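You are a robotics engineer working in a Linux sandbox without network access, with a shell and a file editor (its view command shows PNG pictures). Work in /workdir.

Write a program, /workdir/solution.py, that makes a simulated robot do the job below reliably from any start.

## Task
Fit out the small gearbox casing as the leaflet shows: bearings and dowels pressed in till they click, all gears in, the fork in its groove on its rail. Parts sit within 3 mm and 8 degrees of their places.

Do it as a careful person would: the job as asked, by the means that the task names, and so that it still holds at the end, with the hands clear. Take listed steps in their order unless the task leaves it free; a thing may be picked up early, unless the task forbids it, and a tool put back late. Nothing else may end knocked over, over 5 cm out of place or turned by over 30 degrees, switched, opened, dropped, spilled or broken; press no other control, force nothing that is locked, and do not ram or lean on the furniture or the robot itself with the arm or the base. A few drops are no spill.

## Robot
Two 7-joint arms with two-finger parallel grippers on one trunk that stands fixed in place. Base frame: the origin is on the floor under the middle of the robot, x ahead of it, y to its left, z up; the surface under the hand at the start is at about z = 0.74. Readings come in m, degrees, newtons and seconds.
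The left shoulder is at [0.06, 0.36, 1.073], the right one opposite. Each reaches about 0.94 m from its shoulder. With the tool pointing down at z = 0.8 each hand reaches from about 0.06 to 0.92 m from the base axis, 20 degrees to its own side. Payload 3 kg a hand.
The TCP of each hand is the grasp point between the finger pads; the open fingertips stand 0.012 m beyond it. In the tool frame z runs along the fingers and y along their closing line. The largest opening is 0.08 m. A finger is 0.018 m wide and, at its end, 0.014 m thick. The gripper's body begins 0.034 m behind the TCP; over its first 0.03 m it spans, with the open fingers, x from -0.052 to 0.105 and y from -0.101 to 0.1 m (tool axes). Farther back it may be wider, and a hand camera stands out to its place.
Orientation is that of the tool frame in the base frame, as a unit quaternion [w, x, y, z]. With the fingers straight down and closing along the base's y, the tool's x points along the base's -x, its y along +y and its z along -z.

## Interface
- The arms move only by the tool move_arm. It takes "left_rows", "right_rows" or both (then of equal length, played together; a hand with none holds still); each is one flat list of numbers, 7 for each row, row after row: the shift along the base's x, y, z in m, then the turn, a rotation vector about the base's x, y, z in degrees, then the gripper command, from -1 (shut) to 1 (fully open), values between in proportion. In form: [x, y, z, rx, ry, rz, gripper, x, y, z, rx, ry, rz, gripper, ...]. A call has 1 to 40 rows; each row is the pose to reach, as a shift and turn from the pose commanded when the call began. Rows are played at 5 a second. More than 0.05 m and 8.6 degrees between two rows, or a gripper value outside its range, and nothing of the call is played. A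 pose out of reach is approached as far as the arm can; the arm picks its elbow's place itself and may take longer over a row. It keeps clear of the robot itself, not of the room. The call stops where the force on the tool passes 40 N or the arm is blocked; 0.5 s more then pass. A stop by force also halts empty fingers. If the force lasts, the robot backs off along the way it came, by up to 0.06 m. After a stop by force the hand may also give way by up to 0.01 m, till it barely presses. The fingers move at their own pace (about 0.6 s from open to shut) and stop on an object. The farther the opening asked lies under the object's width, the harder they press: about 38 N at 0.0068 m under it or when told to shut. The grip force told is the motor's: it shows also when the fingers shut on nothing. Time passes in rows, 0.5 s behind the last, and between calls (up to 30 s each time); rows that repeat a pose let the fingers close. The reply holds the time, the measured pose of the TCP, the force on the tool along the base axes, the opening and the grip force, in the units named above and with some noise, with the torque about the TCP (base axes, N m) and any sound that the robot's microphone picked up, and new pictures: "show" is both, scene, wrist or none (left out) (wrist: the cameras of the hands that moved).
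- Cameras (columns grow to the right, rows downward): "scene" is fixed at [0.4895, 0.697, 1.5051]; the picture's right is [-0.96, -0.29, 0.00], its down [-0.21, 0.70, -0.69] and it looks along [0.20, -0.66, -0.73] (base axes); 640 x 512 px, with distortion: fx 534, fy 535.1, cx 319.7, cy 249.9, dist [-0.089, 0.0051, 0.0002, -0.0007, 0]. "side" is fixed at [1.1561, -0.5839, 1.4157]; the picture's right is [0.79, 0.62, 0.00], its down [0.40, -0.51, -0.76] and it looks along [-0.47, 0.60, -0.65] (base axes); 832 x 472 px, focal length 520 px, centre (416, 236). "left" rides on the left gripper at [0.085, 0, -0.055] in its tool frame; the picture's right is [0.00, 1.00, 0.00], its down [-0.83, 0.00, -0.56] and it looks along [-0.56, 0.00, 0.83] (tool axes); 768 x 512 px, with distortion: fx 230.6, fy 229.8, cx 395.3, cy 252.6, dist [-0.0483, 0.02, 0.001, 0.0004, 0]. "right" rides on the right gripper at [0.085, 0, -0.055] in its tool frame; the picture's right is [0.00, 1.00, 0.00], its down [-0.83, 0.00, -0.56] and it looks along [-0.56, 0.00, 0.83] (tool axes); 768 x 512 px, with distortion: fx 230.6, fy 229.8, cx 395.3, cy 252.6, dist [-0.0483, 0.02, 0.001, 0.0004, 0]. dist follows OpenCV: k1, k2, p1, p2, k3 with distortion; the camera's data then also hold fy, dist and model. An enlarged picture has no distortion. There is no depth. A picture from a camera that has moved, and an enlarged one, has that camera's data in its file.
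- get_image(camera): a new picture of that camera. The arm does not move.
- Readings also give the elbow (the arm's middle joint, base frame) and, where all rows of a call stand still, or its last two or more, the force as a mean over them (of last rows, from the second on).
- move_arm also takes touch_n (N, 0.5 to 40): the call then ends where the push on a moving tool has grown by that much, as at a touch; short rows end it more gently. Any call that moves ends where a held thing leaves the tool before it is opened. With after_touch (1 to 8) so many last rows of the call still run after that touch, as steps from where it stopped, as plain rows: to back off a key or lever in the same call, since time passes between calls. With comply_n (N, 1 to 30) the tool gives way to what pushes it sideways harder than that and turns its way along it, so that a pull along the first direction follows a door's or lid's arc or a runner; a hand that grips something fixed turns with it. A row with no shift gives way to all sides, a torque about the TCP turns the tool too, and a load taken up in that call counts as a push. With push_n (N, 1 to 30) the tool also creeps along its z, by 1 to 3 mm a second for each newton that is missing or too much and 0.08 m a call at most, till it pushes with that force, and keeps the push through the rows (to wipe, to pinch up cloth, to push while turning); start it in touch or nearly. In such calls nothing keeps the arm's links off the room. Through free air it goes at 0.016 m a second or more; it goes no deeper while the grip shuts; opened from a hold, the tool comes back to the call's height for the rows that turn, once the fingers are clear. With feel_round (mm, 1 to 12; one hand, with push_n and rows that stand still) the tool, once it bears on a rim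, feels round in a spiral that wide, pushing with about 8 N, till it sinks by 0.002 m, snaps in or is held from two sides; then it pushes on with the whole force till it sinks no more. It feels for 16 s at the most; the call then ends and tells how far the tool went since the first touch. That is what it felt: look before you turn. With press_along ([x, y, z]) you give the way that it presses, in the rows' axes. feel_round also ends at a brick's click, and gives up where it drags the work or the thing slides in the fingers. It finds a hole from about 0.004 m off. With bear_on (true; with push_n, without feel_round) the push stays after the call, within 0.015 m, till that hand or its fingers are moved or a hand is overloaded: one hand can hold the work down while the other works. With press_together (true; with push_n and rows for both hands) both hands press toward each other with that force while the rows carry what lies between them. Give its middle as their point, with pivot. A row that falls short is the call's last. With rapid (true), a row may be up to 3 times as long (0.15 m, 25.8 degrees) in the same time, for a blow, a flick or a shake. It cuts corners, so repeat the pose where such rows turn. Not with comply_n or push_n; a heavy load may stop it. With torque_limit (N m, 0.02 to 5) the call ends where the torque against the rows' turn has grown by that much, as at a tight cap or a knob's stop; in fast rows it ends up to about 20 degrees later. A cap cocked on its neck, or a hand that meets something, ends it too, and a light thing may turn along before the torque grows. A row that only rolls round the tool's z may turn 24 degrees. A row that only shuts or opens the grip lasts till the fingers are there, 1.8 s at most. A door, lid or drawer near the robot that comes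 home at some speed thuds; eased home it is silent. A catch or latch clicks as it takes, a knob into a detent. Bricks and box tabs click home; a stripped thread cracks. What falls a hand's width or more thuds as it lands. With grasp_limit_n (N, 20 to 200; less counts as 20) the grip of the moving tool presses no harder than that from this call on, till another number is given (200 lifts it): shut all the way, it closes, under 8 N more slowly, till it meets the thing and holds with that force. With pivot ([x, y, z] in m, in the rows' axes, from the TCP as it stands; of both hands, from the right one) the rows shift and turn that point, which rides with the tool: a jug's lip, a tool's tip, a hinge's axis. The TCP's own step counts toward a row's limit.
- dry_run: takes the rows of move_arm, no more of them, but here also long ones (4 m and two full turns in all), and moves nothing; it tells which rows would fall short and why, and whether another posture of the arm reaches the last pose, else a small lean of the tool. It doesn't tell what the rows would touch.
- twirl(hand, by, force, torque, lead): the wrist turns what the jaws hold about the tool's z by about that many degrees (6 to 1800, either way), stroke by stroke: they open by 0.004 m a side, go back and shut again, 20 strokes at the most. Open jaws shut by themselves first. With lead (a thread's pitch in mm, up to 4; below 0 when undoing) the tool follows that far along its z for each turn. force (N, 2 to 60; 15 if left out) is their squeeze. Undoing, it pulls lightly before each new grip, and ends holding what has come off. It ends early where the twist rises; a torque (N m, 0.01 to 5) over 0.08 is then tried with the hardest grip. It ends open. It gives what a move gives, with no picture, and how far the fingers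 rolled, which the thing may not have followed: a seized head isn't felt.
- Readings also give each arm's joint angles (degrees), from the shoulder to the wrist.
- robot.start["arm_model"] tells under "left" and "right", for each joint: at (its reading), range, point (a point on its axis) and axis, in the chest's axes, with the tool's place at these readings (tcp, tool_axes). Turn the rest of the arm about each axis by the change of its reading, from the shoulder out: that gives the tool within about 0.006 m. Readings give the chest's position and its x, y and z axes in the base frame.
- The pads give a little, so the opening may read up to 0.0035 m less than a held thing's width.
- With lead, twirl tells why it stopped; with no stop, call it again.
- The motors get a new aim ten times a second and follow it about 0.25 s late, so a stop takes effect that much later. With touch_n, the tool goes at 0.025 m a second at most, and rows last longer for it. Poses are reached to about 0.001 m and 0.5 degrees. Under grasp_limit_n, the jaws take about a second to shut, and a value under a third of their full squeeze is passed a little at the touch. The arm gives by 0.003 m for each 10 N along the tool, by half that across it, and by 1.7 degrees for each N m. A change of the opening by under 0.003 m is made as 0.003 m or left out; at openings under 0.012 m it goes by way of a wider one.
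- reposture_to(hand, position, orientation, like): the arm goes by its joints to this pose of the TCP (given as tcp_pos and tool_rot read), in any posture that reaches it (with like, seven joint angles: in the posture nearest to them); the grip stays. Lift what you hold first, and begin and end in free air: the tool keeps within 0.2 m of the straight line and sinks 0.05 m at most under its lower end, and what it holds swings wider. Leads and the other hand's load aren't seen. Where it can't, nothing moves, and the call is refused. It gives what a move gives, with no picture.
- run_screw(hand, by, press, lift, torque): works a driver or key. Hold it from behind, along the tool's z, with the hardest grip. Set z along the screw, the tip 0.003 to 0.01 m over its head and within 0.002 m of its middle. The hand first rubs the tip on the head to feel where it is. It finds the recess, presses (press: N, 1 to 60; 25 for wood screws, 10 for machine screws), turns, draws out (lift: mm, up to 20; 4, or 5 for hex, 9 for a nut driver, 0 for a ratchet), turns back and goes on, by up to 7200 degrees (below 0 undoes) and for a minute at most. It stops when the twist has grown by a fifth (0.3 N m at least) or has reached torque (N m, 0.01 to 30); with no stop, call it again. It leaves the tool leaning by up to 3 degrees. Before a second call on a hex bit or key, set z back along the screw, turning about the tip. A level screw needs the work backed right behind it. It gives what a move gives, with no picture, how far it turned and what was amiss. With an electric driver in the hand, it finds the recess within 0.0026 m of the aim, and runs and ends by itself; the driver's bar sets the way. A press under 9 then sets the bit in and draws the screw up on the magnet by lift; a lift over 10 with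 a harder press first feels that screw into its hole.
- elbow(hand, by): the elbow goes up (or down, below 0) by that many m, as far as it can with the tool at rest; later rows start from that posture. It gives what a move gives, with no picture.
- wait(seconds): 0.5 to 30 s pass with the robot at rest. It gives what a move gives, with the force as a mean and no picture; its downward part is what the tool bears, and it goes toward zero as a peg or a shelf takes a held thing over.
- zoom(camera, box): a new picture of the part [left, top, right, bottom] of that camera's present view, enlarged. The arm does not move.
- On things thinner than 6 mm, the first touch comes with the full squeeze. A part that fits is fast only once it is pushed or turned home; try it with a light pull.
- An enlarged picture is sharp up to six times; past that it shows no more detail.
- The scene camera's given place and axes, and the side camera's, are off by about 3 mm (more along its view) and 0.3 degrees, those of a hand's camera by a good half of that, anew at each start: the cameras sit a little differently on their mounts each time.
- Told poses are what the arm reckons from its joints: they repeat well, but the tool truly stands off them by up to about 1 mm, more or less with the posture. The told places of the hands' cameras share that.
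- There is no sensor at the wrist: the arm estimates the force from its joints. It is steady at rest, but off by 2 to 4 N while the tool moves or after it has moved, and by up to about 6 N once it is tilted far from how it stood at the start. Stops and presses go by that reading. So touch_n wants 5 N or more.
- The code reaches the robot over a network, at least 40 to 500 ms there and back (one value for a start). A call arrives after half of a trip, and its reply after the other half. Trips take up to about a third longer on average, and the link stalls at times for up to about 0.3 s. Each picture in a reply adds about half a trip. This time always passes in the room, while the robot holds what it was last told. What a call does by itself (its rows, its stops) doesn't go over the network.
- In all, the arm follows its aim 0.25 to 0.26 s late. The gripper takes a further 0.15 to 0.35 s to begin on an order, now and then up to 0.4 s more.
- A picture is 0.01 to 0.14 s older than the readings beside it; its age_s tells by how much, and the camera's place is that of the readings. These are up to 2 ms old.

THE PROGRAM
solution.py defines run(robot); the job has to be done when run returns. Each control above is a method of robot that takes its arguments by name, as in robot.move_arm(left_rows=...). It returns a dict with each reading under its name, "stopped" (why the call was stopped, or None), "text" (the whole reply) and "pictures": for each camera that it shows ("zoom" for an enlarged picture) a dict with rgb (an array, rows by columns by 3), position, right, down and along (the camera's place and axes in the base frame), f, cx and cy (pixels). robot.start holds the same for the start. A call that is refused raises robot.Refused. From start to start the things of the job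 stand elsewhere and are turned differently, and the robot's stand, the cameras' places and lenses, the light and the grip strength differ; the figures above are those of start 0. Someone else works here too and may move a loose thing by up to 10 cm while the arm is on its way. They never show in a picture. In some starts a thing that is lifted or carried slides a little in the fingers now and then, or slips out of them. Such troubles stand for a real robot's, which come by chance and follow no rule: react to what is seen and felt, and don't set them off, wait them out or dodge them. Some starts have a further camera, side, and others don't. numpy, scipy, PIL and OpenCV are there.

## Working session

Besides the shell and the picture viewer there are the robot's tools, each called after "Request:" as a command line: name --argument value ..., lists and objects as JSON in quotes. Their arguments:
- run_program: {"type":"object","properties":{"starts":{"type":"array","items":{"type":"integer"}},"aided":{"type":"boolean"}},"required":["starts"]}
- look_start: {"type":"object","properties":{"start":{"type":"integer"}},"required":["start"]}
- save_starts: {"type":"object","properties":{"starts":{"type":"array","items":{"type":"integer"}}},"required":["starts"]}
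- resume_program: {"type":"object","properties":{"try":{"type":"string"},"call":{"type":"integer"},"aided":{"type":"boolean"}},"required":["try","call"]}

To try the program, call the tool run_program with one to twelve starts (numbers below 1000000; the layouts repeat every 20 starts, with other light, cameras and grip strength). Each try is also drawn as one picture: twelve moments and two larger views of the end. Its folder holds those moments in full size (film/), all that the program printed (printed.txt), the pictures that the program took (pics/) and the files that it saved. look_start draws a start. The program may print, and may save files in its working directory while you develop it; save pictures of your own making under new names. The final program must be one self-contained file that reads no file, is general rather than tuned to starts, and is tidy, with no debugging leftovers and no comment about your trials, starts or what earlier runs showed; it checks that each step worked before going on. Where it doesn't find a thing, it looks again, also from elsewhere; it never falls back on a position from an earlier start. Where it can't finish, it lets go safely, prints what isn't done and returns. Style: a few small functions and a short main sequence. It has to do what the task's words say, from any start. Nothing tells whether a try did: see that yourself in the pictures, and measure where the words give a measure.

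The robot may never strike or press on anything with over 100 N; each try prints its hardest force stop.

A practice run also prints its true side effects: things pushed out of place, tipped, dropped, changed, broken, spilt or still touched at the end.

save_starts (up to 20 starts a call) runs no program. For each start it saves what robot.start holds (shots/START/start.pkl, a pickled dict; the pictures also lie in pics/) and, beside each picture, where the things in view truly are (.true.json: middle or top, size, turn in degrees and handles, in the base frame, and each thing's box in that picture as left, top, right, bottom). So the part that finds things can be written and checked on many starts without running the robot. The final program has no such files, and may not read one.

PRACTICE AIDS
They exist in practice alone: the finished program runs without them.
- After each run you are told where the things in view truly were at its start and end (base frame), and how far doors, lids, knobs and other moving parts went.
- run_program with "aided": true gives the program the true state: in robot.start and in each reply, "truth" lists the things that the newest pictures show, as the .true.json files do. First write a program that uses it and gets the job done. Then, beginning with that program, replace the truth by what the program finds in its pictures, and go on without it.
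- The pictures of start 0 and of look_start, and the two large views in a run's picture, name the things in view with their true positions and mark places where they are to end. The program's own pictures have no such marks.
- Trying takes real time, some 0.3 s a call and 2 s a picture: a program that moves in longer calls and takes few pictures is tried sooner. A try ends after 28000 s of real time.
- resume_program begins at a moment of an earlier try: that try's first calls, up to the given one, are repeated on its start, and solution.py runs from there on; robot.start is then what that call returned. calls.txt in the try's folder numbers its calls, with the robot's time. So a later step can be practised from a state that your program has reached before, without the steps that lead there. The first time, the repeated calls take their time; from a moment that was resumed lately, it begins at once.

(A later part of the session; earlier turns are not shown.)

```bash
cd /workdir && cat src/g_work.py
```

```text
HOVER, DRAG, DOWEL_LENGTH = 42, 35, 22
FORK_HEIGHTS = (1.6, 0.6, 2.8)


def best_plan(bench, part, seat, arms):
    """The best way to the seat, or else to a place where the part can be taken anew; None if there is neither."""
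    ways = list(pinches(bench.relief(part), part))
    relief = bench.relief_with([other for other in bench.obstacles if other is not part])
    stands = [s for s in STANDS if s.kind is part.kind and s.at != seat.at
              and all(apart(p.middle, bench.casing(s.entry)) > 25 for p in bench.obstacles)]
    options = list(plans(arms, ways, relief, bench.casing, [seat] + stands))
    if not options and part.kind.flat:
        x, y, z = bench.casing.inv()(relief.free_spots(part.middle)[0])
        options = plans(arms, ways, relief, bench.casing, [Seat('board', part.kind, (x, y), z, z + 18)])
    plan = min(options, key=lambda plan: plan.cost + 1.5 * (plan.seat != seat), default=None)
    note_plan(bench, plan)  #D
    return plan


def grasp(bench, arm, part, tool):
    """Goes down to a pose with the fingers set, or far enough to have the part between them, and shuts them."""
    bench.travel(arm, tool.raised(20))
    if not arm.lower(tool, step=4):
        arm.move(arm.pose.raised(1.5))
        if contact(part.kind, arm.pose.inv() * part.pose) < 7:
            raise Trouble('the fingers met something on the way down')
    arm.set_opening(0)


def let_go(arm, back=0):
    """Opens the fingers just enough, draws them back that far and lifts them clear."""
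    arm.plan = None
    if arm.opening == 0:
        arm.set_opening(min(round(arm.width) + FINGER_PLAY + 1, 80))
    if back:
        arm.move(arm.pose * Pose(-back * UP), step=8)
    clear = arm.pose.raised(HOVER)
    if not arm.move(clear, step=15):
        arm.move(clear, step=15)


def take(bench, arm, part, options, width):
    """Pinches a part across that width by the best of these costs and tool poses; gives the arm that holds it."""
    arm, tool = bench.go_to_best(options, [arm], width + 8, HOVER, part)
    grasp(bench, arm, part, tool)
    if abs(arm.width - width) > 3:
        bench.doubt(part)
        raise Trouble(f'the fingers missed the {part.kind.name}')
    bench.loose.remove(part)
    arm.plan = Plan(0, arm, part.kind, tool, tool.inv() * part.pose, None, None)
    return arm


def easy_to_take(bench, part):
    plan = best_plan(bench, part, next(seat for seat in JOB if seat not in bench.filled), bench.arms)
    return plan is not None and plan.cost < 4


def lay_down(bench, arm, swing=0, gives=(0,)):
    """Lays the part that an arm holds on the board where it has room, swung about the closing line.

    The hand may swing less by one of the gives; the part then turns that far in the fingers as it lands.
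    """
    kind, hold, relief, options = arm.plan.kind, arm.plan.hold, bench.relief(), []
    for spot, yaw, give in itertools.product(relief.free_spots(arm.pose.pos, 44), range(0, 360, 30), gives):
        swung = turn(yaw * UP) @ arm.pose.rot @ turn((0, swing, 0))
        skin = kind.shape.skin @ (swung @ hold.rot).T
        laid = Pose(spot - (*(skin.min(0) + skin.max(0))[:2] / 2, skin[:, 2].min()), swung @ hold.rot)
        tool = Pose(laid(hold.inv().pos), swung @ turn((0, -np.sign(swing) * give, 0)))
        short = shortfall(relief, tool, kind)
        tool = tool.raised(short)
        cost = short / 3 + give / 12 + relief.crowding(tool, kind.width + 8) + arm.effort(tool)
        options.append((cost, tool, Part(kind, laid), give))
    costs, tools, *_ = zip(*options)
    best = [options[i] for i in np.argsort(costs + arm.rehearse(tools)[0])[:12]]
    _, tool, part, give = next((way for way in best if kind is FORK or easy_to_take(bench, way[2])), best[0])
    note('lay', len(tools), arm.coords(tool), give, part.middle)  #D
    bench.travel(arm, tool.raised(10 + give), hold(kind.shape.skin))
    arm.lower(tool)
    if arm.let_slip():
        raise Trouble(f'the {kind.name} has slipped')
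    let_go(arm, back=25)
    bench.loose.append(part)


def top_grips(relief, rod, width):
    """Costs and tool poses that pinch a lying rod from above, across that width."""
    by_ends, middle = width > rod.kind.width, rod.cloud.mean(0)
    for flip, skew, side, lean in itertools.product((0, 180), spaced(-1, 1, 0.25), spaced(-1, 1, 0.34), range(-2, 3)):
        rot = turn((rod.pose.heading + 90 * by_ends + flip + 20 * skew) * UP) @ turn((0, 12 * lean, 0)) @ DOWN
        tool = Pose(middle + side * (6 if by_ends else 11) * rot[:, 0] - (7 + TIP_GAP) * rot[:, 2], rot)
        lift = np.clip(0.3 - relief.gap(tool, hand_points(width + 8), 1), 0, 2 + abs(lean))
        yield skew ** 2 + side ** 2 + lift / 2 + abs(lean) / 2, tool.raised(lift)


def pull_clear(bench, arm, rod):
    """Takes a rod by its sides or its ends and lays it where there is room; rolls it a little if it is hemmed in."""
    relief, widths = bench.relief(rod), [rod.kind.width] + [DOWEL_LENGTH] * (rod.kind is DOWEL and rod.pose.tilt > 75)
    least, width = min((cost + relief.crowding(tool, width + 8), width)
                       for width in widths for cost, tool in top_grips(relief, rod, width))
    note('pull clear by', width, least)  #D
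    if least > 9:
        return drag_clear(bench, arm, rod, share=0.4)
    lay_down(bench, take(bench, arm, rod, top_grips(relief, rod, width), width))


def turn_over(bench, arm, part):
    """Takes a shaft that rests on its top, or the fork on its side or top, and lays it down so that it tips over."""
    kind, pose = part.kind, part.pose
    if kind in SHAFTS:
        grip, pitch, swing = unrolled(pose) * Pose(6.5 * UP), -113, pose.tilt - (86 if kind is DRIVE_SHAFT else 66)
    elif pose.tilt < 135:
        grip, pitch, swing = unrolled(pose) * Pose((-2.5, 0, 30)), -85, pose.tilt - 22
    else:
        grip, pitch, swing = flipped(kind, pose) * Pose(kind.grip * UP), 15, 92
    options = [(abs(more) / 8 - flip / 100, grip * Pose(rot=turn((0, pitch + more, 0)) @ turn(flip * UP) @ DOWN))
               for more in range(-10, 11, 5) for flip in (0, 180)]
    note('turn over', pose.tilt)  #D
    arm = take(bench, arm, part, options, 2 * kind.shape.solids[0, 0])
    swing *= -np.sign(arm.pose.rot[:, 1] @ grip.rot[:, 1])
    lay_down(bench, arm, swing, gives=range(0, 33 if kind in SHAFTS else 17, 8))
    bench.lose(bench.loose[-1])


def drag_clear(bench, arm, part, share=1):
    """Presses the shut fingers on a part that is hemmed in, and draws it to where it has more room."""
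    relief, cloud = bench.relief(part), part.cloud
    way = share * min(circle(DRAG, 0)[::2, :3], key=lambda way: sum(
        np.mean(relief.gaps(Pose(k * way), cloud, 8) < -4) for k in np.linspace(0.2, 1.4, 7)))
    top, options = cloud[cloud[:, 2] > cloud[:, 2].max() - 1.5].mean(0), []
    for yaw, lean, ahead in itertools.product(range(0, 360, 15), (0, 15, 30), (0, 6, 9, 12)):
        rot = turn(lean * np.cross(UP, unit(way))) @ turn(yaw * UP) @ DOWN
        tool = Pose(top + ahead * unit(way), rot)
        tool = tool.raised(top[2] + 1.5 - tool(hand_points(0))[:, 2].min())
        options.append((lean / 30 + ahead / 30 + relief.crowding(tool.shifted(way), 0), tool))
    arm, tool = bench.go_to_best(options, [arm], 0, 15, part)
    note('drag', way, arm.coords(tool))  #D
    arm.lower(tool)
    arm.push_down(8, rows=5)
    arm.move(arm.pose.shifted(way), step=3, push_n=8.0, press_along=[0, 0, -1])
    arm.move(arm.pose.raised(HOVER), step=15)
    part.pose = part.pose.shifted(way)


def remedy(bench, part, plan):
    """What has to be done first to a part that the fingers cannot take well as it lies; None if nothing."""
    if part.kind is DOWEL and plan and part.pose.tilt > 60:
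        relief = bench.relief(part)
        poor = contact(DOWEL, plan.hold) < 7 or relief.crowding(plan.pick, DOWEL.width + FINGER_PLAY) > 1
        return pull_clear if poor and np.linalg.norm(relief.free_spots(part.middle)[0] - part.middle) > 12 else None
    if part.kind in RODS:
        return pull_clear if plan is None and part.score > 0.75 else None
    if part.pose.tilt > 65 if part.kind is FORK else plan is None and part.kind in SHAFTS and part.pose.tilt > 95:
        return turn_over
    return drag_clear if plan is None and part.score > 0.85 else None


def pick(bench, seat, looker, view, part):
    """Grips a part for the seat; gives the arm that holds it, or None if the part had to be moved first."""
    kind, plan = part.kind, best_plan(bench, part, seat, bench.arms)
    if step := remedy(bench, part, plan):
        tools = [(higher / 20, Pose(part.middle + (40 + kind.size / 2 + higher) * UP, turn(yaw * UP) @ DOWN))
                 for yaw in range(0, 360, 30) for higher in (0, 30, 60)]
        arm, _ = bench.go_to_best(tools, [looker], opening=30)
        bench.look_close(arm, part, [view] if arm is looker else [])
        return step(bench, arm, part)
    views = {looker: [view]}
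    for _ in range(3):
        if plan:
            arm, expected, plan.arm.opening = plan.arm, part.pose, kind.width + FINGER_PLAY
            bench.travel(arm, plan.pick.raised(HOVER))
            views[arm] = [bench.look_close(arm, part, views.get(arm, []))]
            plan = best_plan(bench, part, seat, [arm])
            if np.linalg.norm(part.pose(kind.shape.skin) - expected(kind.shape.skin), axis=1).max() < 9:
                break
    if not plan:
        bench.doubt(part)
        raise Trouble(f'there is no room to take the {kind.name}')
    grasp(bench, arm, part, plan.pick)
    if not holds(arm, kind):
        bench.doubt(part)
        raise Trouble(f'the fingers missed the {kind.name}')
    bench.loose.remove(part)
    bench.ear.clicked = False
    arm.plan = plan._replace(hold=centred(arm.pose.inv() * plan.pick * plan.hold, kind))
    return arm


def holds(arm, kind):
    return abs(arm.width - (kind.width - 1)) < 2.5


def centred(hold, kind):
    """The part in the tool once the pads have pushed its axis into the plane between them."""
    point = (kind.grip - 6) * UP
    rot = turn(np.degrees(np.cross(hold.axis, unit(hold.axis * (1, 0, 1))))) @ hold.rot
    return Pose(hold(point) * (1, 0, 1) - rot @ point, rot)


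def spun(view, pose, screens):
    """The fork's pose, turned about its hub so that the prongs lie best on what has the hub's colour."""
    def yellow(pts):
        return view.sample(view.blurred(1), pts[None])[0] @ (0, 1, -1)

    def cover(spin):
        pts = view.visible(PRONGS, pose * Pose(rot=turn(spin * UP)), screens)[:, :3]
        return (np.clip((yellow(pts) - 0.7 * hub) / 0.1, -1, 1).sum() if len(pts) else 0) - abs(spin) / 5

    hub = np.median(yellow(pose(circle(8, 28)[:, :3])))
    return pose * Pose(rot=turn(max(range(-30, 31), key=cover) * UP))


def look_in_hand(arm):
    """Measures how the part sits in the fingers."""
    kind, hold = arm.plan.kind, centred(arm.plan.hold, arm.plan.kind)
    if not holds(arm, kind):
        raise Trouble(f'the {kind.name} has slipped')
    view = arm.look((arm.pose * hold)(kind.shape.skin), margin=12)
    screens, axis = [(hand_screen(round(arm.width)), arm.pose)], unit(hold.axis * (1, 0, 1))
    frame = arm.pose * Pose(hold(hold.inv()(6 * UP) * UP), np.c_[np.cross((0, 1, 0), axis), (0, 1, 0), axis])

    def fit_from(x=0, z=0, pitch=0):
        start = frame * Pose((x, 0, z), turn((0, pitch, 0))) * frame.inv() * arm.pose * hold
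        found, share = fit([view], kind.shape, start, (0.6, 0.15, 0.8, 0.2, 1, 1), frame, screens)
        return found, share * (1 - abs(pitch) / 250)

    pose, quality = fit_from()
    if quality < 0.9 * kind.usual:
        most = max(24, 1000 / kind.size)
        slides = itertools.product((-2, 0, 2), range(-9, 7, 3), spaced(-most, most, 4.5))
        pose, quality = max([(pose, 1.15 * quality), *itertools.starmap(fit_from, slides)], key=by_quality)
    if kind is FORK:
        pose, quality = fit([view], kind.shape, spun(view, pose, screens), (0.3, 0.1, 0.3, 0.1, 0.5, 1), frame, screens)
    note_hold(arm, kind, hold, pose, frame, quality)  #D
    show('hand', view, kind.shape, pose, screens)  #D
    if quality < 0.4 * kind.usual:
        raise Trouble(f'the {kind.name} is not seen in the fingers')
    arm.plan = arm.plan._replace(hold=arm.pose.inv() * pose)


def aim(bench, arm):
    """Measures the part in the hand and the casing around its seat."""
    look_in_hand(arm)
    bench.look_at_casing(arm, arm.plan.seat)


def home_pose(bench, arm):
    """The tool's pose with the part that it holds home."""
    return bench.casing * arm.plan.home * arm.plan.hold.inv()


def replan(bench, arm):
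    """Chooses anew how the part is turned in its seat, for the way it now sits in the fingers."""
    plan, options = arm.plan, []
    for cost, home in places(bench.relief(), bench.casing, plan.seat, plan.hold):
        tool = bench.casing * home * plan.hold.inv()
        options.append((cost + arm.strain(tool) + arm.effort(tool), home))
    cost, home = cheapest(options + [(np.inf, None)])
    arm.plan = plan._replace(home=home if cost < 10 else None)
    note('replan', cost)  #D
    if arm.plan.home is None:
        raise Trouble(f'the {plan.kind.name} has turned too far in the fingers')


def line_up(bench, arm):
    """Brings the part to just over its seat, measuring on the way."""
    seat = arm.plan.seat
    over = (seat.mouth - seat.foot) * UP - FORK_RUN * (seat.kind is FORK) * bench.casing.rot[:, 1]
    for _ in range(3):
        held = arm.plan.hold
        bench.travel(arm, home_pose(bench, arm).shifted(over).raised(45), held(seat.kind.shape.skin))
        aim(bench, arm)
        if held.angle_to(arm.plan.hold) < 7 and arm.strain(home_pose(bench, arm)) < 6:
            break
        replan(bench, arm)
    arm.go(home_pose(bench, arm).shifted(over).raised(45), step=10)
    if not arm.lower(home_pose(bench, arm).shifted(over).raised(10), step=5):
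        raise Trouble(f'the {seat.kind.name} met something over its seat')
    aim(bench, arm)


def sink(arm, goal):
    """Lowers a part into a hole, easing it in if it sticks and feeling round if it stands on the rim.

    Tells whether it went in.
    """
    def short():
        return arm.pose.pos[2] - goal.pos[2] > (3.9 if arm.plan.kind is DOWEL else 3.2)

    push = np.clip(7 + arm.force[2], 4, 11)
    if not arm.lower(goal) and not arm.let_slip():
        arm.push_down(push, wiggle=0.8)
    if short() and not arm.let_slip():
        arm.play([arm.pose] * 5, push_n=9, feel_round=3, press_along=[0, 0, -1])
    note('depth', arm.pose.pos - goal.pos)  #D
    return not short() and not arm.let_slip()


def insert(bench, arm):
    """Puts the part straight down into its seat, as far as the fingers can go with it."""
    seat, home = arm.plan.seat, home_pose(bench, arm)
    arm.go(home.raised(seat.mouth - seat.foot + 3), step=10)
    compare('over', bench, arm, seat.kind, arm.pose * arm.plan.hold)  #D
    if not sink(arm, home.raised(shortfall(bench.relief(), home, seat.kind))):
        raise Trouble(f'the {seat.kind.name} did not go in')
    if seat.kind is DOWEL and seat.press:
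        arm.push_down(17, rows=6)


def slide_in(bench, arm, height):
    """Slides the fork sideways into its groove, that far over its place, and lowers it on the rail's boss."""
    home = home_pose(bench, arm)
    level = home.raised(height)
    start = level.shifted(-FORK_RUN * bench.casing.rot[:, 1])
    arm.go(start.raised(12), step=10)
    if not arm.lower(start, step=4):
        raise Trouble('the fork met something beside its groove')
    if not arm.lower(level, step=1.2, touch=7) and not arm.at(level, 2.2):
        arm.move(start, step=4)
        raise Trouble('the fork did not go into its groove')
    arm.move(home.raised(0.6))


def deliver(bench, arm):
    """Gets the part that an arm holds into its seat, with a fresh start if it does not go in."""
    kind = arm.plan.kind
    for height in FORK_HEIGHTS:
        try:
            line_up(bench, arm)
            return slide_in(bench, arm, height) if kind is FORK else insert(bench, arm)
        except Trouble as trouble:
            note('!! again:', str(trouble))  #D
            if height == FORK_HEIGHTS[-1] or not holds(arm, kind) or arm.plan.home is None:
                raise trouble
            arm.move(arm.pose.raised(15), step=5)


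def sits(bench, part, seat):
    """Whether a part, as it was seen, is in that seat."""
    middle = part.kind.core.mean(0) * UP
    highest = min(seat.mouth - seat.foot - 1.2, 5) if seat.press else 3
    for pose in [part.pose] + [flipped(part.kind, part.pose)] * part.kind.two_way:
        off = seat.pose.inv() * bench.casing.inv() * pose
        x, y, z = off(middle) - middle
        if np.hypot(x, y) < 3 and -3 - seat.press < z < highest and off.tilt < 7:
            return part.kind is not FORK or abs(off.yaw) < 12
    return False


def look_at_released(bench, arm, part):
    """The part that was let go at its pose, as it is seen now."""
    kind = part.kind
    view, screens = arm.look(part.pose(kind.shape.skin)), bench.screens(arm)
    pose, quality = fit([view], kind.shape, part.pose, (1, 1, 2, 2, 2, 2), None, screens, (1.8, 1.2, 0.7, 0.4))
    if quality < 0.65 * kind.usual:
        leant = [result for result in leaning_fits(view, part, screens) if result[1] > 0.9 * kind.usual]
        pose, quality = max([(pose, quality), *leant], key=by_quality)
    note('check', quality / kind.usual, pose(kind.core.mean(0)) - part.middle, pose.tilt)  #D
    show('check', view, kind.shape, pose, screens)  #D
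    compare('check', bench, arm, kind, pose)  #D
    return Part(kind, pose, quality / kind.usual)


def push_on(bench, seat):
    """Pushes on a seat's part with the shut fingers, harder till it clicks; gives how far it then stands proud."""
    top = bench.casing((*seat.at, seat.foot + seat.kind.shape.height + 1))
    tools = [(0, Pose(top + 12 * UP, turn(yaw * UP) @ DOWN)) for yaw in range(0, 360, 15)]
    arm, tool = bench.go_to_best(tools, opening=0, lift=12)
    arm.lower(tool.raised(1.5), step=3)
    arm.push_down(18, rows=6)
    for wiggle in (0, 1.5):
        if not bench.ear.clicked:
            arm.push_down(30, wiggle=wiggle)
    proud = arm.pose.pos[2] - tool.pos[2] + seat.press
    note('press', proud, bench.ear.clicked)  #D
    arm.go(tool.raised(30))
    return proud


def press(bench, seat):
    """Presses a part home and checks by ear and by its height that it is."""
    proud = push_on(bench, seat)
    if not (abs(proud) < 4 if bench.ear.clicked else -2 < proud < 2 + seat.press):
        bench.filled.remove(seat)
        bench.lose(bench.part_in(seat))
        bench.loose.append(Part(seat.kind, bench.casing * seat.pose, 1.5))
        raise Trouble(f'the {seat.name} does not sit in its seat')
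    if not bench.ear.clicked and proud > seat.press - 2:
        raise Trouble(f'the {seat.name} did not click')


def press_loosened(bench):
    """Presses on the bearings, through the shafts in them, while one is heard to have come loose."""
    stacks = {seat.at: seat for seat in bench.filled if any(seat.at == at for at, _ in RINGS)}
    for seat in reversed(stacks.values()):
        if bench.ear.loosened:
            bench.ear.clicked = False
            push_on(bench, seat)
    bench.ear.loosened = 0


def place(bench, arm):
    """Delivers the part that an arm holds and lets go; gives the part as it is then seen."""
    deliver(bench, arm)
    plan, pushed_aside = arm.plan, apart(arm.pose.pos, home_pose(bench, arm).pos) > 1.5
    let_go(arm)
    if pushed_aside:
        bench.look_at_casing(arm, plan.seat)
    return look_at_released(bench, arm, Part(plan.kind, bench.casing * plan.home))


def put_in(bench, seat):
    """One go at a seat: it ends with the part in it, or where it can be taken anew."""
    looker, view, part = bench.locate(seat)
    if not sits(bench, part, seat):
        arm = pick(bench, seat, looker, view, part)
        if arm is None:
            return
        part = place(bench, arm)
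        bench.loose.append(Part(part.kind, part.pose, 1.5))
        if part.score < 0.65:
            return bench.lose(part)
    if sits(bench, part, seat):
        bench.loose = [other for other in bench.loose if np.linalg.norm(other.middle - part.middle) > 1]
        bench.filled.append(seat)


def put_back(bench, arm):
    """Sets the part that an arm holds down where it came from."""
    plan = arm.plan
    skin = plan.hold(plan.kind.shape.skin)
    arm.move(arm.pose.raised(10), step=5)
    bench.travel(arm, plan.pick.raised(HOVER), skin)
    if not arm.lower(plan.pick, step=3) and arm.pose.pos[2] > plan.pick.pos[2] + 10:
        sink(arm, plan.pick)
    bench.loose.append(Part(plan.kind, arm.pose * plan.hold, 1.5))


def recover(bench):
    """Leaves both hands empty and clear after a step went wrong."""
    for arm in bench.arms:
        if arm.plan and not arm.let_slip():
            with contextlib.suppress(Trouble):
                put_back(bench, arm)
        if arm.let_slip():
            bench.lose(Part(arm.plan.kind, arm.pose * arm.plan.hold))
        if arm.pose.pos[2] < bench.casing.pos[2] + 200:
            let_go(arm)
        arm.plan = None
```

```bash
cd /workdir && cat src/f_bench.py src/h_main.py
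```

```text
SIGHT = unit(CAMERA_AXES[2] - 0.33 * CAMERA_AXES[1])
SURVEY = [(-45, y, 12) for y in range(-380, 480, 170)]
TOUR = [(np.add(spot, shift), yaw) for yaw, shift in ((180, (-10, 85, 0)), (0, (110, 0, 0)), (90, (-100, 40, 0)))
        for spot in SURVEY]


def levelled(pose, pivot):
    """The pose without its tilt; the pivot, a point of its own frame, stays where it is."""
    rot = turn(pose.yaw * UP)
    return Pose(pose(pivot) - rot @ pivot, rot)


def leaning_fits(view, part, screens, steps=2, reach=6):
    """Fits of a part from starts that lean so many steps to each side and are shifted up to that far."""
    kind = part.kind
    for about in itertools.product(range(-steps, steps + 1), repeat=2):
        start = Pose(part.middle, turn(np.append(about, 0) * 300 / kind.size)) * Pose(-part.middle) * part.pose
        start = start.shifted(view.sweep(view.visible(kind.shape, start, screens), reach))
        yield fit([view], kind.shape, start, [2 * reach / 3] * 3 + [4] * 3, screens=screens)


def which_way_up(view, fork):
    """Turns the fork's pose upside down if the picture bears that out better; its plate is a little off the middle."""
    seen, other = (max((fit([view], FORK.shape, pose * Pose(z * UP), [2] * 3 + [4] * 3) for z in (0.5, -0.5, -1.5)),
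                       key=by_quality) for pose in (fork.pose, flipped(FORK, fork.pose)))
    note('way up', fork.pose.tilt, seen[1], other[1])  #D
    if other[1] > seen[1] * (1.03 if fork.pose.tilt < 65 else 1):
        fork.pose = other[0]


class Bench:
    """What is known of the casing and the parts, and the moving and looking that keep it up to date."""

    def __init__(self, robot):
        self.ear = Ear()
        self.arms = [Arm(robot, side, self.ear) for side in ('left', 'right')]
        self.casing, self.leaflet, self.loose, self.filled = None, None, [], []
        self.lost, self.drops, self.doubted = None, [], []
        self.nearby, self.tour = iter(()), itertools.cycle(TOUR)
        self.sides, self.refused = itertools.cycle((90, -90, 180, 0)), robot.Refused

    def part_in(self, seat):
        return Part(seat.kind, self.casing * seat.pose)

    @property
    def fitted(self):
        return [self.part_in(seat) for seat in self.filled]

    @property
    def wanted(self):
        return [seat.kind for seat in JOB if seat not in self.filled]

    @property
    def obstacles(self):
        """The loose parts but for faint sightings at the casing, which has many forms that mimic a part."""
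        return [p for p in self.loose if p.score > 0.8 or not in_casing(self.casing.inv()(p.middle), 25)]

    def relief(self, target=None):
        return self.relief_with(self.obstacles, target)

    def relief_with(self, loose, target=None):
        return Relief(self.casing, self.leaflet, loose + self.fitted, target)

    def screens(self, arm, but=None):
        """What may stand between the arm's camera and a thing."""
        return [(hand_screen(round(arm.width)), arm.pose), (CASING, self.casing), (Blocks, self.casing)] + [
            (part.kind.shape, part.pose) for part in self.loose + self.fitted
            if part is not but and apart(part.middle, arm.pose.pos) < 160]

    def travel(self, arm, goal, load=None):
        """Brings an arm to a pose, from a plain posture if its joints run out; the other arm stands back first."""
        for other in self.arms:
            if other is not arm and goal is not arm.rest and not other.at(other.rest, 10):
                self.travel(other, other.rest)
        try:
            self.cross(arm, goal, load)
        except Trouble:
            if not (arm.fell_short and arm.untwist()):
                raise
            self.cross(arm, goal, load)

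    def cross(self, arm, goal, load):
        """Moves an arm, and the points of its load, to a pose over everything in between."""
        stops = [goal] if load is None else [*byway(arm, self.casing, goal), goal]
        if self.casing:
            relief, pts = self.relief(), hand_points(round(max(arm.width, arm.opening)))
            pts = pts if load is None else np.vstack([pts, load])
            least = max(p.pos[2] - relief.gap(p, pts, 8) for p in [arm.pose] + arm.path(stops, 15)) + 18
            extra = np.arange(0, 200, 30)
            height = least + extra[np.argmin(arm.rehearse([goal] * len(extra), least + extra)[0] + extra / 150)]
            up, over = ([p.raised(height - p.pos[2])] * 2 * int(p.pos[2] < height - 2) for p in (arm.pose, goal))
            stops = up + [p.raised(max(0, height - p.pos[2])) for p in stops[:-1]] + over + [goal]
        arm.go(*stops, step=40 if load is None else 30)

    def go_to_best(self, options, arms=None, opening=80, lift=0, target=None):
        """Brings the arm that suits over the cheapest of these costs and tool poses; gives the arm and that pose."""
        for arm in self.arms:
            if arm.twisted():
                self.travel(arm, arm.rest)
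                arm.untwist()
        relief, (costs, tools) = self.relief(target), zip(*options)
        costs = np.add(costs, [relief.crowding(tool, opening) for tool in tools])
        totals = [(cost + arm.effort(tool) + 1.5 * (arm not in (arms or self.arms)), arm, tool) for arm in self.arms
                  for cost, tool in zip(costs + arm.rehearse(tools)[0], tools)]
        total, arm, tool = cheapest(totals)
        if total > 10:
            raise Trouble('the place is out of reach')
        arm.opening = opening
        self.travel(arm, tool.raised(lift))
        return arm, tool

    def view_of(self, target, distance, yaw=0, lean=0, arms=None):
        """Looks at a point from that far off, with the hand at about that yaw and lean."""
        options = []
        for more_yaw, more_lean in itertools.product(range(-180, 180, 30), (0, 15)):
            rot = leaning(yaw + more_yaw, -lean - more_lean) @ DOWN
            tool = Pose(target - rot @ (CAMERA_AT + distance * SIGHT), rot)
            options.append((abs(more_yaw) / 60 + more_lean / 20, tool))
        arm, _ = self.go_to_best(options, arms)
        return arm, arm.picture(ZOOM_WIDE)

    def start(self):
        """Calibrates the cameras, finds the casing and the leaflet, and surveys the parts."""
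        for arm in self.arms:
            for shift in ((0, 0, 0), (-60, 0, 0), (-40, -120 * arm.sign, 30), (100, -60 * arm.sign, 0), (0, 0, 0)):
                if arm.calibrate():
                    break
                self.travel(arm, arm.rest.shifted(shift))
        self.find_casing()
        self.find_leaflet()
        for spot in SURVEY:
            self.inspect(self.casing(spot), 300, 210)
        self.search(self.wanted, itertools.islice(self.tour, len(SURVEY)))

    def find_casing(self):
        for arm, x, y in ((0, 535, 0), (1, 535, -150), (0, 535, 200), (1, 650, -100), (0, 400, 100)):
            self.travel(self.arms[arm], Pose((x, y, TABLE_Z + 350), DOWN))
            pose, quality = find_casing(self.arms[arm].picture(ZOOM_WIDE))
            note('casing', pose.pos, pose.yaw, quality)  #D
            if quality > 0.4:
                self.casing = levelled(pose, 50 * UP)
                self.leaflet = self.casing * Pose((150, -65, 0))
                _, view = self.view_of(self.casing(45 * UP), 190)
                if self.refit_casing(view, 50 * UP, [(CASING, self.casing)], slack=2):
                    return
        raise Trouble('the casing was not found')

    def find_leaflet(self):
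        for y in (-60, -160, 40):
            pose, quality = find_leaflet(self.view_of(self.casing((90, y, 0)), 340)[1], self.casing)
            note('leaflet', (self.casing.inv() * pose).pos, pose.yaw, quality)  #D
            show_leaflet(self, pose)  #D
            if quality > 0.45:
                self.leaflet = pose
                return

    def refit_casing(self, view, pivot, screens, slack=1):
        """Places the casing anew from a picture, truest at the pivot; tells whether the picture bore it out."""
        def fit_from(x, y, yaw_spread=2):
            reaches = (1.8 * slack, 1.2 * slack, 0.7 * slack, 0.4 * slack, 0.3)
            return fit([view], CASING, self.casing.shifted((x, y, 0)), (2, 2, 1.5, 0.25, 0.25, yaw_spread),
                       Pose(self.casing(pivot)), screens, reaches)

        pose, quality = fit_from(0, 0, 0.5)
        if quality < 0.35:
            moved = max(itertools.starmap(fit_from, itertools.product(range(-6, 7, 3), repeat=2)), key=by_quality)
            note('refit wide', quality, moved[1])  #D
            pose, quality = moved if moved[1] > max(1.25 * quality, 0.33) else (pose, quality)
        note('refit', pose(pivot) - self.casing(pivot), pose.yaw, pose.tilt, quality)  #D
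        show('casing', view, CASING, pose, screens)  #D
        if quality > 0.25:
            self.casing = levelled(pose, pivot)
        return quality > 0.25

    def look_at_casing(self, arm, seat):
        """Measures the casing around a seat from where the hand stands."""
        near = CASING.edges[np.linalg.norm(CASING.edges[:, :3] - seat.entry, axis=1) < 110, :3]
        if len(near):
            view = arm.look(self.casing(near), margin=4)
            held = [(arm.plan.kind.shape, arm.pose * arm.plan.hold)] if arm.plan else []
            self.refit_casing(view, seat.entry, self.screens(arm) + held)

    def parts_in(self, view, target, radius):
        """The loose parts around a point of a picture. Only kinds that are not all accounted for are searched for."""
        finder, wanted = Finder(view, self.casing, self.leaflet, self.fitted, target, radius), self.wanted
        stood = [self.part_in(hole) for hole in HOLES]
        found = finder.again(hint for hint in self.loose + stood if hint.kind in wanted)
        sure = [p.kind for p in found + [p for p in self.loose if not view.shows(p.middle)] if p.score > 0.85]
        missing = {kind for kind in wanted if sure.count(kind) < wanted.count(kind)}
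        found += finder.search(missing - {self.lost}, found)
        relief = self.relief_with([part for part in self.loose if part.kind is not self.lost and part.score > 0.85])
        if self.lost in missing:
            inside = any(in_casing(self.casing.inv()(drop.middle), 45) for drop in self.drops)
            found += finder.search([self.lost], found, relief, inside)
        for part in found:
            borne_out = any(part.same_as(old) and np.linalg.norm(old.eye - view.eye) > 50 for old in self.loose)
            part.score *= relief.chance(part) if part.kind is self.lost else 1
            part.score += 0.1 * (borne_out - sum(map(part.same_as, self.doubted)))
        return finder.choose(found)

    def inspect(self, target, distance, radius, **approach):
        """Looks for loose parts around a point and notes them; gives the arm, the picture and the parts seen."""
        arm, view = self.view_of(target, distance, **approach)
        if self.lost and view.shows(self.casing(CASING.skin)).mean() > 0.5:
            self.refit_casing(view, 50 * UP, self.screens(arm))
        seen = self.parts_in(view, target, radius)
        for part in self.loose:
            if distance < 250 and apart(part.middle, target) < 90:
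                part.score -= 0.2
        for part in seen:
            same = [old for old in self.loose if part.covers(old, view.eye) or old.covers(part, view.eye)]
            if distance < 250 or all(old.score < part.score for old in same):
                part.score = max(p.score for p in [part, *same] if p.same_as(part))
                self.loose = [old for old in self.loose if old not in same] + [part]
        self.loose = [part for part in self.loose if part.score > 0.55]
        show_parts(self, view, seen)  #D
        return arm, view, seen

    def noted(self, kind, least=0.55):
        """The sightings of a kind, those first that are clear and near where one has fallen."""
        def rank(part):
            return sum(min(apart(part.middle, drop.middle) / 600, 0.3) for drop in self.drops[-1:]) - part.score

        return sorted((part for part in self.loose if part.kind is kind and part.score > least), key=rank)

    def turn_to(self, kind):
        """Forgets what went wrong with other kinds, and the sightings that clearer ones leave no part for."""
        self.ear.clicked, self.doubted, self.nearby = False, [], iter(())
        self.drops = [drop for drop in self.drops if drop.kind is kind]
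        self.lost = kind if self.drops else None
        self.loose = [part for part in self.loose
                      if len(self.noted(part.kind, part.score + 0.1)) < self.wanted.count(part.kind)]

    def look_next_at(self, part):
        x, y, _ = self.casing.inv()(part.middle)
        self.nearby = iter([((x, y, 20), yaw) for yaw in (0, 90, -90)])

    def lose(self, part):
        """Notes that a part may have fallen from where it was."""
        self.lost = part.kind
        self.drops.append(Part(part.kind, part.pose))
        self.look_next_at(part)

    def doubt(self, part):
        """Counts it against a sighting that it did not stand a closer test."""
        if not self.doubted and not self.drops:
            self.look_next_at(part)
        part.score = min(part.score, 1) - 0.2
        self.doubted.append(part)

    def search(self, kinds, places):
        """Takes places in the casing's frame, each with a yaw, and looks there till these kinds are accounted for."""
        while any(len(self.noted(k, 0.8)) < self.wanted.count(k) for k in kinds) and (place := next(places, None)):
            with contextlib.suppress(Trouble):
                self.inspect(self.casing(place[0]), 260, 210, yaw=place[1])

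    def locate(self, seat):
        """Finds a part for that seat and makes sure of it from close by; gives the arm, its picture and the part."""
        for attempt in range(6):
            self.search([seat.kind], self.nearby)
            if attempt or len(self.doubted) > 1:
                self.search([seat.kind], itertools.islice(self.tour, len(SURVEY)))
            for noted in self.noted(seat.kind)[:1]:
                ends = np.array([noted.middle, self.casing(seat.pose.pos)])
                nearer = min(self.arms, key=lambda arm: np.linalg.norm(ends - arm.shoulder, axis=1).max())
                yaw, lean = next(self.sides) if attempt else 0, 18 * (seat.kind is RAIL or attempt % 3 == 2)
                with contextlib.suppress(Trouble):
                    arm, view, seen = self.inspect(noted.middle, 190, 140, yaw=yaw, lean=lean, arms=[nearer])
                    for part in seen:
                        if part.kind is seat.kind and np.linalg.norm(part.middle - noted.middle) < 25:
                            if part.kind is FORK and self.drops:
                                which_way_up(view, part)
                            return arm, view, part
                self.doubt(noted)
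            self.lost = seat.kind
        self.doubted = []
        self.lose(self.part_in(seat))
        raise Trouble(f'no {seat.kind.name} was found')

    def look_close(self, arm, part, earlier):
        """Measures a part from where the hand stands, together with earlier pictures; gives the new picture."""
        kind = part.kind
        view, screens = arm.look(part.pose(kind.shape.skin)), self.screens(arm, part)

        def borne_out(result):
            checks = [fit([old], kind.shape, result[0], [0.3] * 6, None, screens[1:], (0.8,)) for old in earlier]
            return sum(map(by_quality, [result, *checks]))

        pose, quality = next(leaning_fits(view, part, screens, steps=0, reach=3))
        if quality < 0.9 * kind.usual:
            starts = [part] + [drop for drop in self.drops[-1:] if drop.same_as(part, 15)]
            leant = [result for start in starts for result in leaning_fits(view, start, screens)]
            note('close wide', quality / kind.usual)  #D
            pose, quality = max([(pose, quality), *leant], key=borne_out)
        note('close', kind.name, quality / kind.usual, pose(kind.core.mean(0)) - part.middle, pose.tilt)  #D
        show('close', view, kind.shape, pose, screens)  #D
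        if kind.likeness(quality, pose, view) < 0.6:
            self.doubt(part)
            raise Trouble(f'the {kind.name} is no longer where it was seen')
        views = [*earlier, view]
        pose, _ = fit(views, kind.shape, pose, (2, 2, 2, 4, 4, 4), screens=screens[1:])
        if rest := at_rest(kind, pose, self.casing):
            pose, _ = fit(views, kind.shape, rest, (1, 1, 1, 0.02, 0.02, 3), screens=screens[1:])
        part.pose = pose
        compare('part', self, arm, kind, pose)  #D
        return view


def fit_seat(bench, seat):
    """Tries till the seat has its part, pressed home where it has to be; tells whether it has."""
    bench.turn_to(seat.kind)
    for _ in range(14):
        note('=====', seat.name)  #D
        try:
            if seat not in bench.filled:
                put_in(bench, seat)
            if seat in bench.filled:
                if seat.press:
                    press(bench, seat)
                press_loosened(bench)
                return True
        except (Trouble, bench.refused) as trouble:
            note('!!', str(trouble))  #D
            print(f'{seat.name}: {trouble}')
            recover(bench)
    return False


def run(robot):
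    bench, left = Bench(robot), list(JOB)
    watch(bench, robot)  #D
    try:
        bench.start()
        while left and fit_seat(bench, left[0]):
            left.pop(0)
    except (Trouble, robot.Refused) as trouble:
        print(trouble)
    for arm in bench.arms:
        with contextlib.suppress(Trouble, robot.Refused):
            bench.travel(arm, arm.rest)
    print('Not done: ' + ', '.join(seat.name for seat in left) if left else 'All parts are fitted.')
    finish(bench)  #D
```

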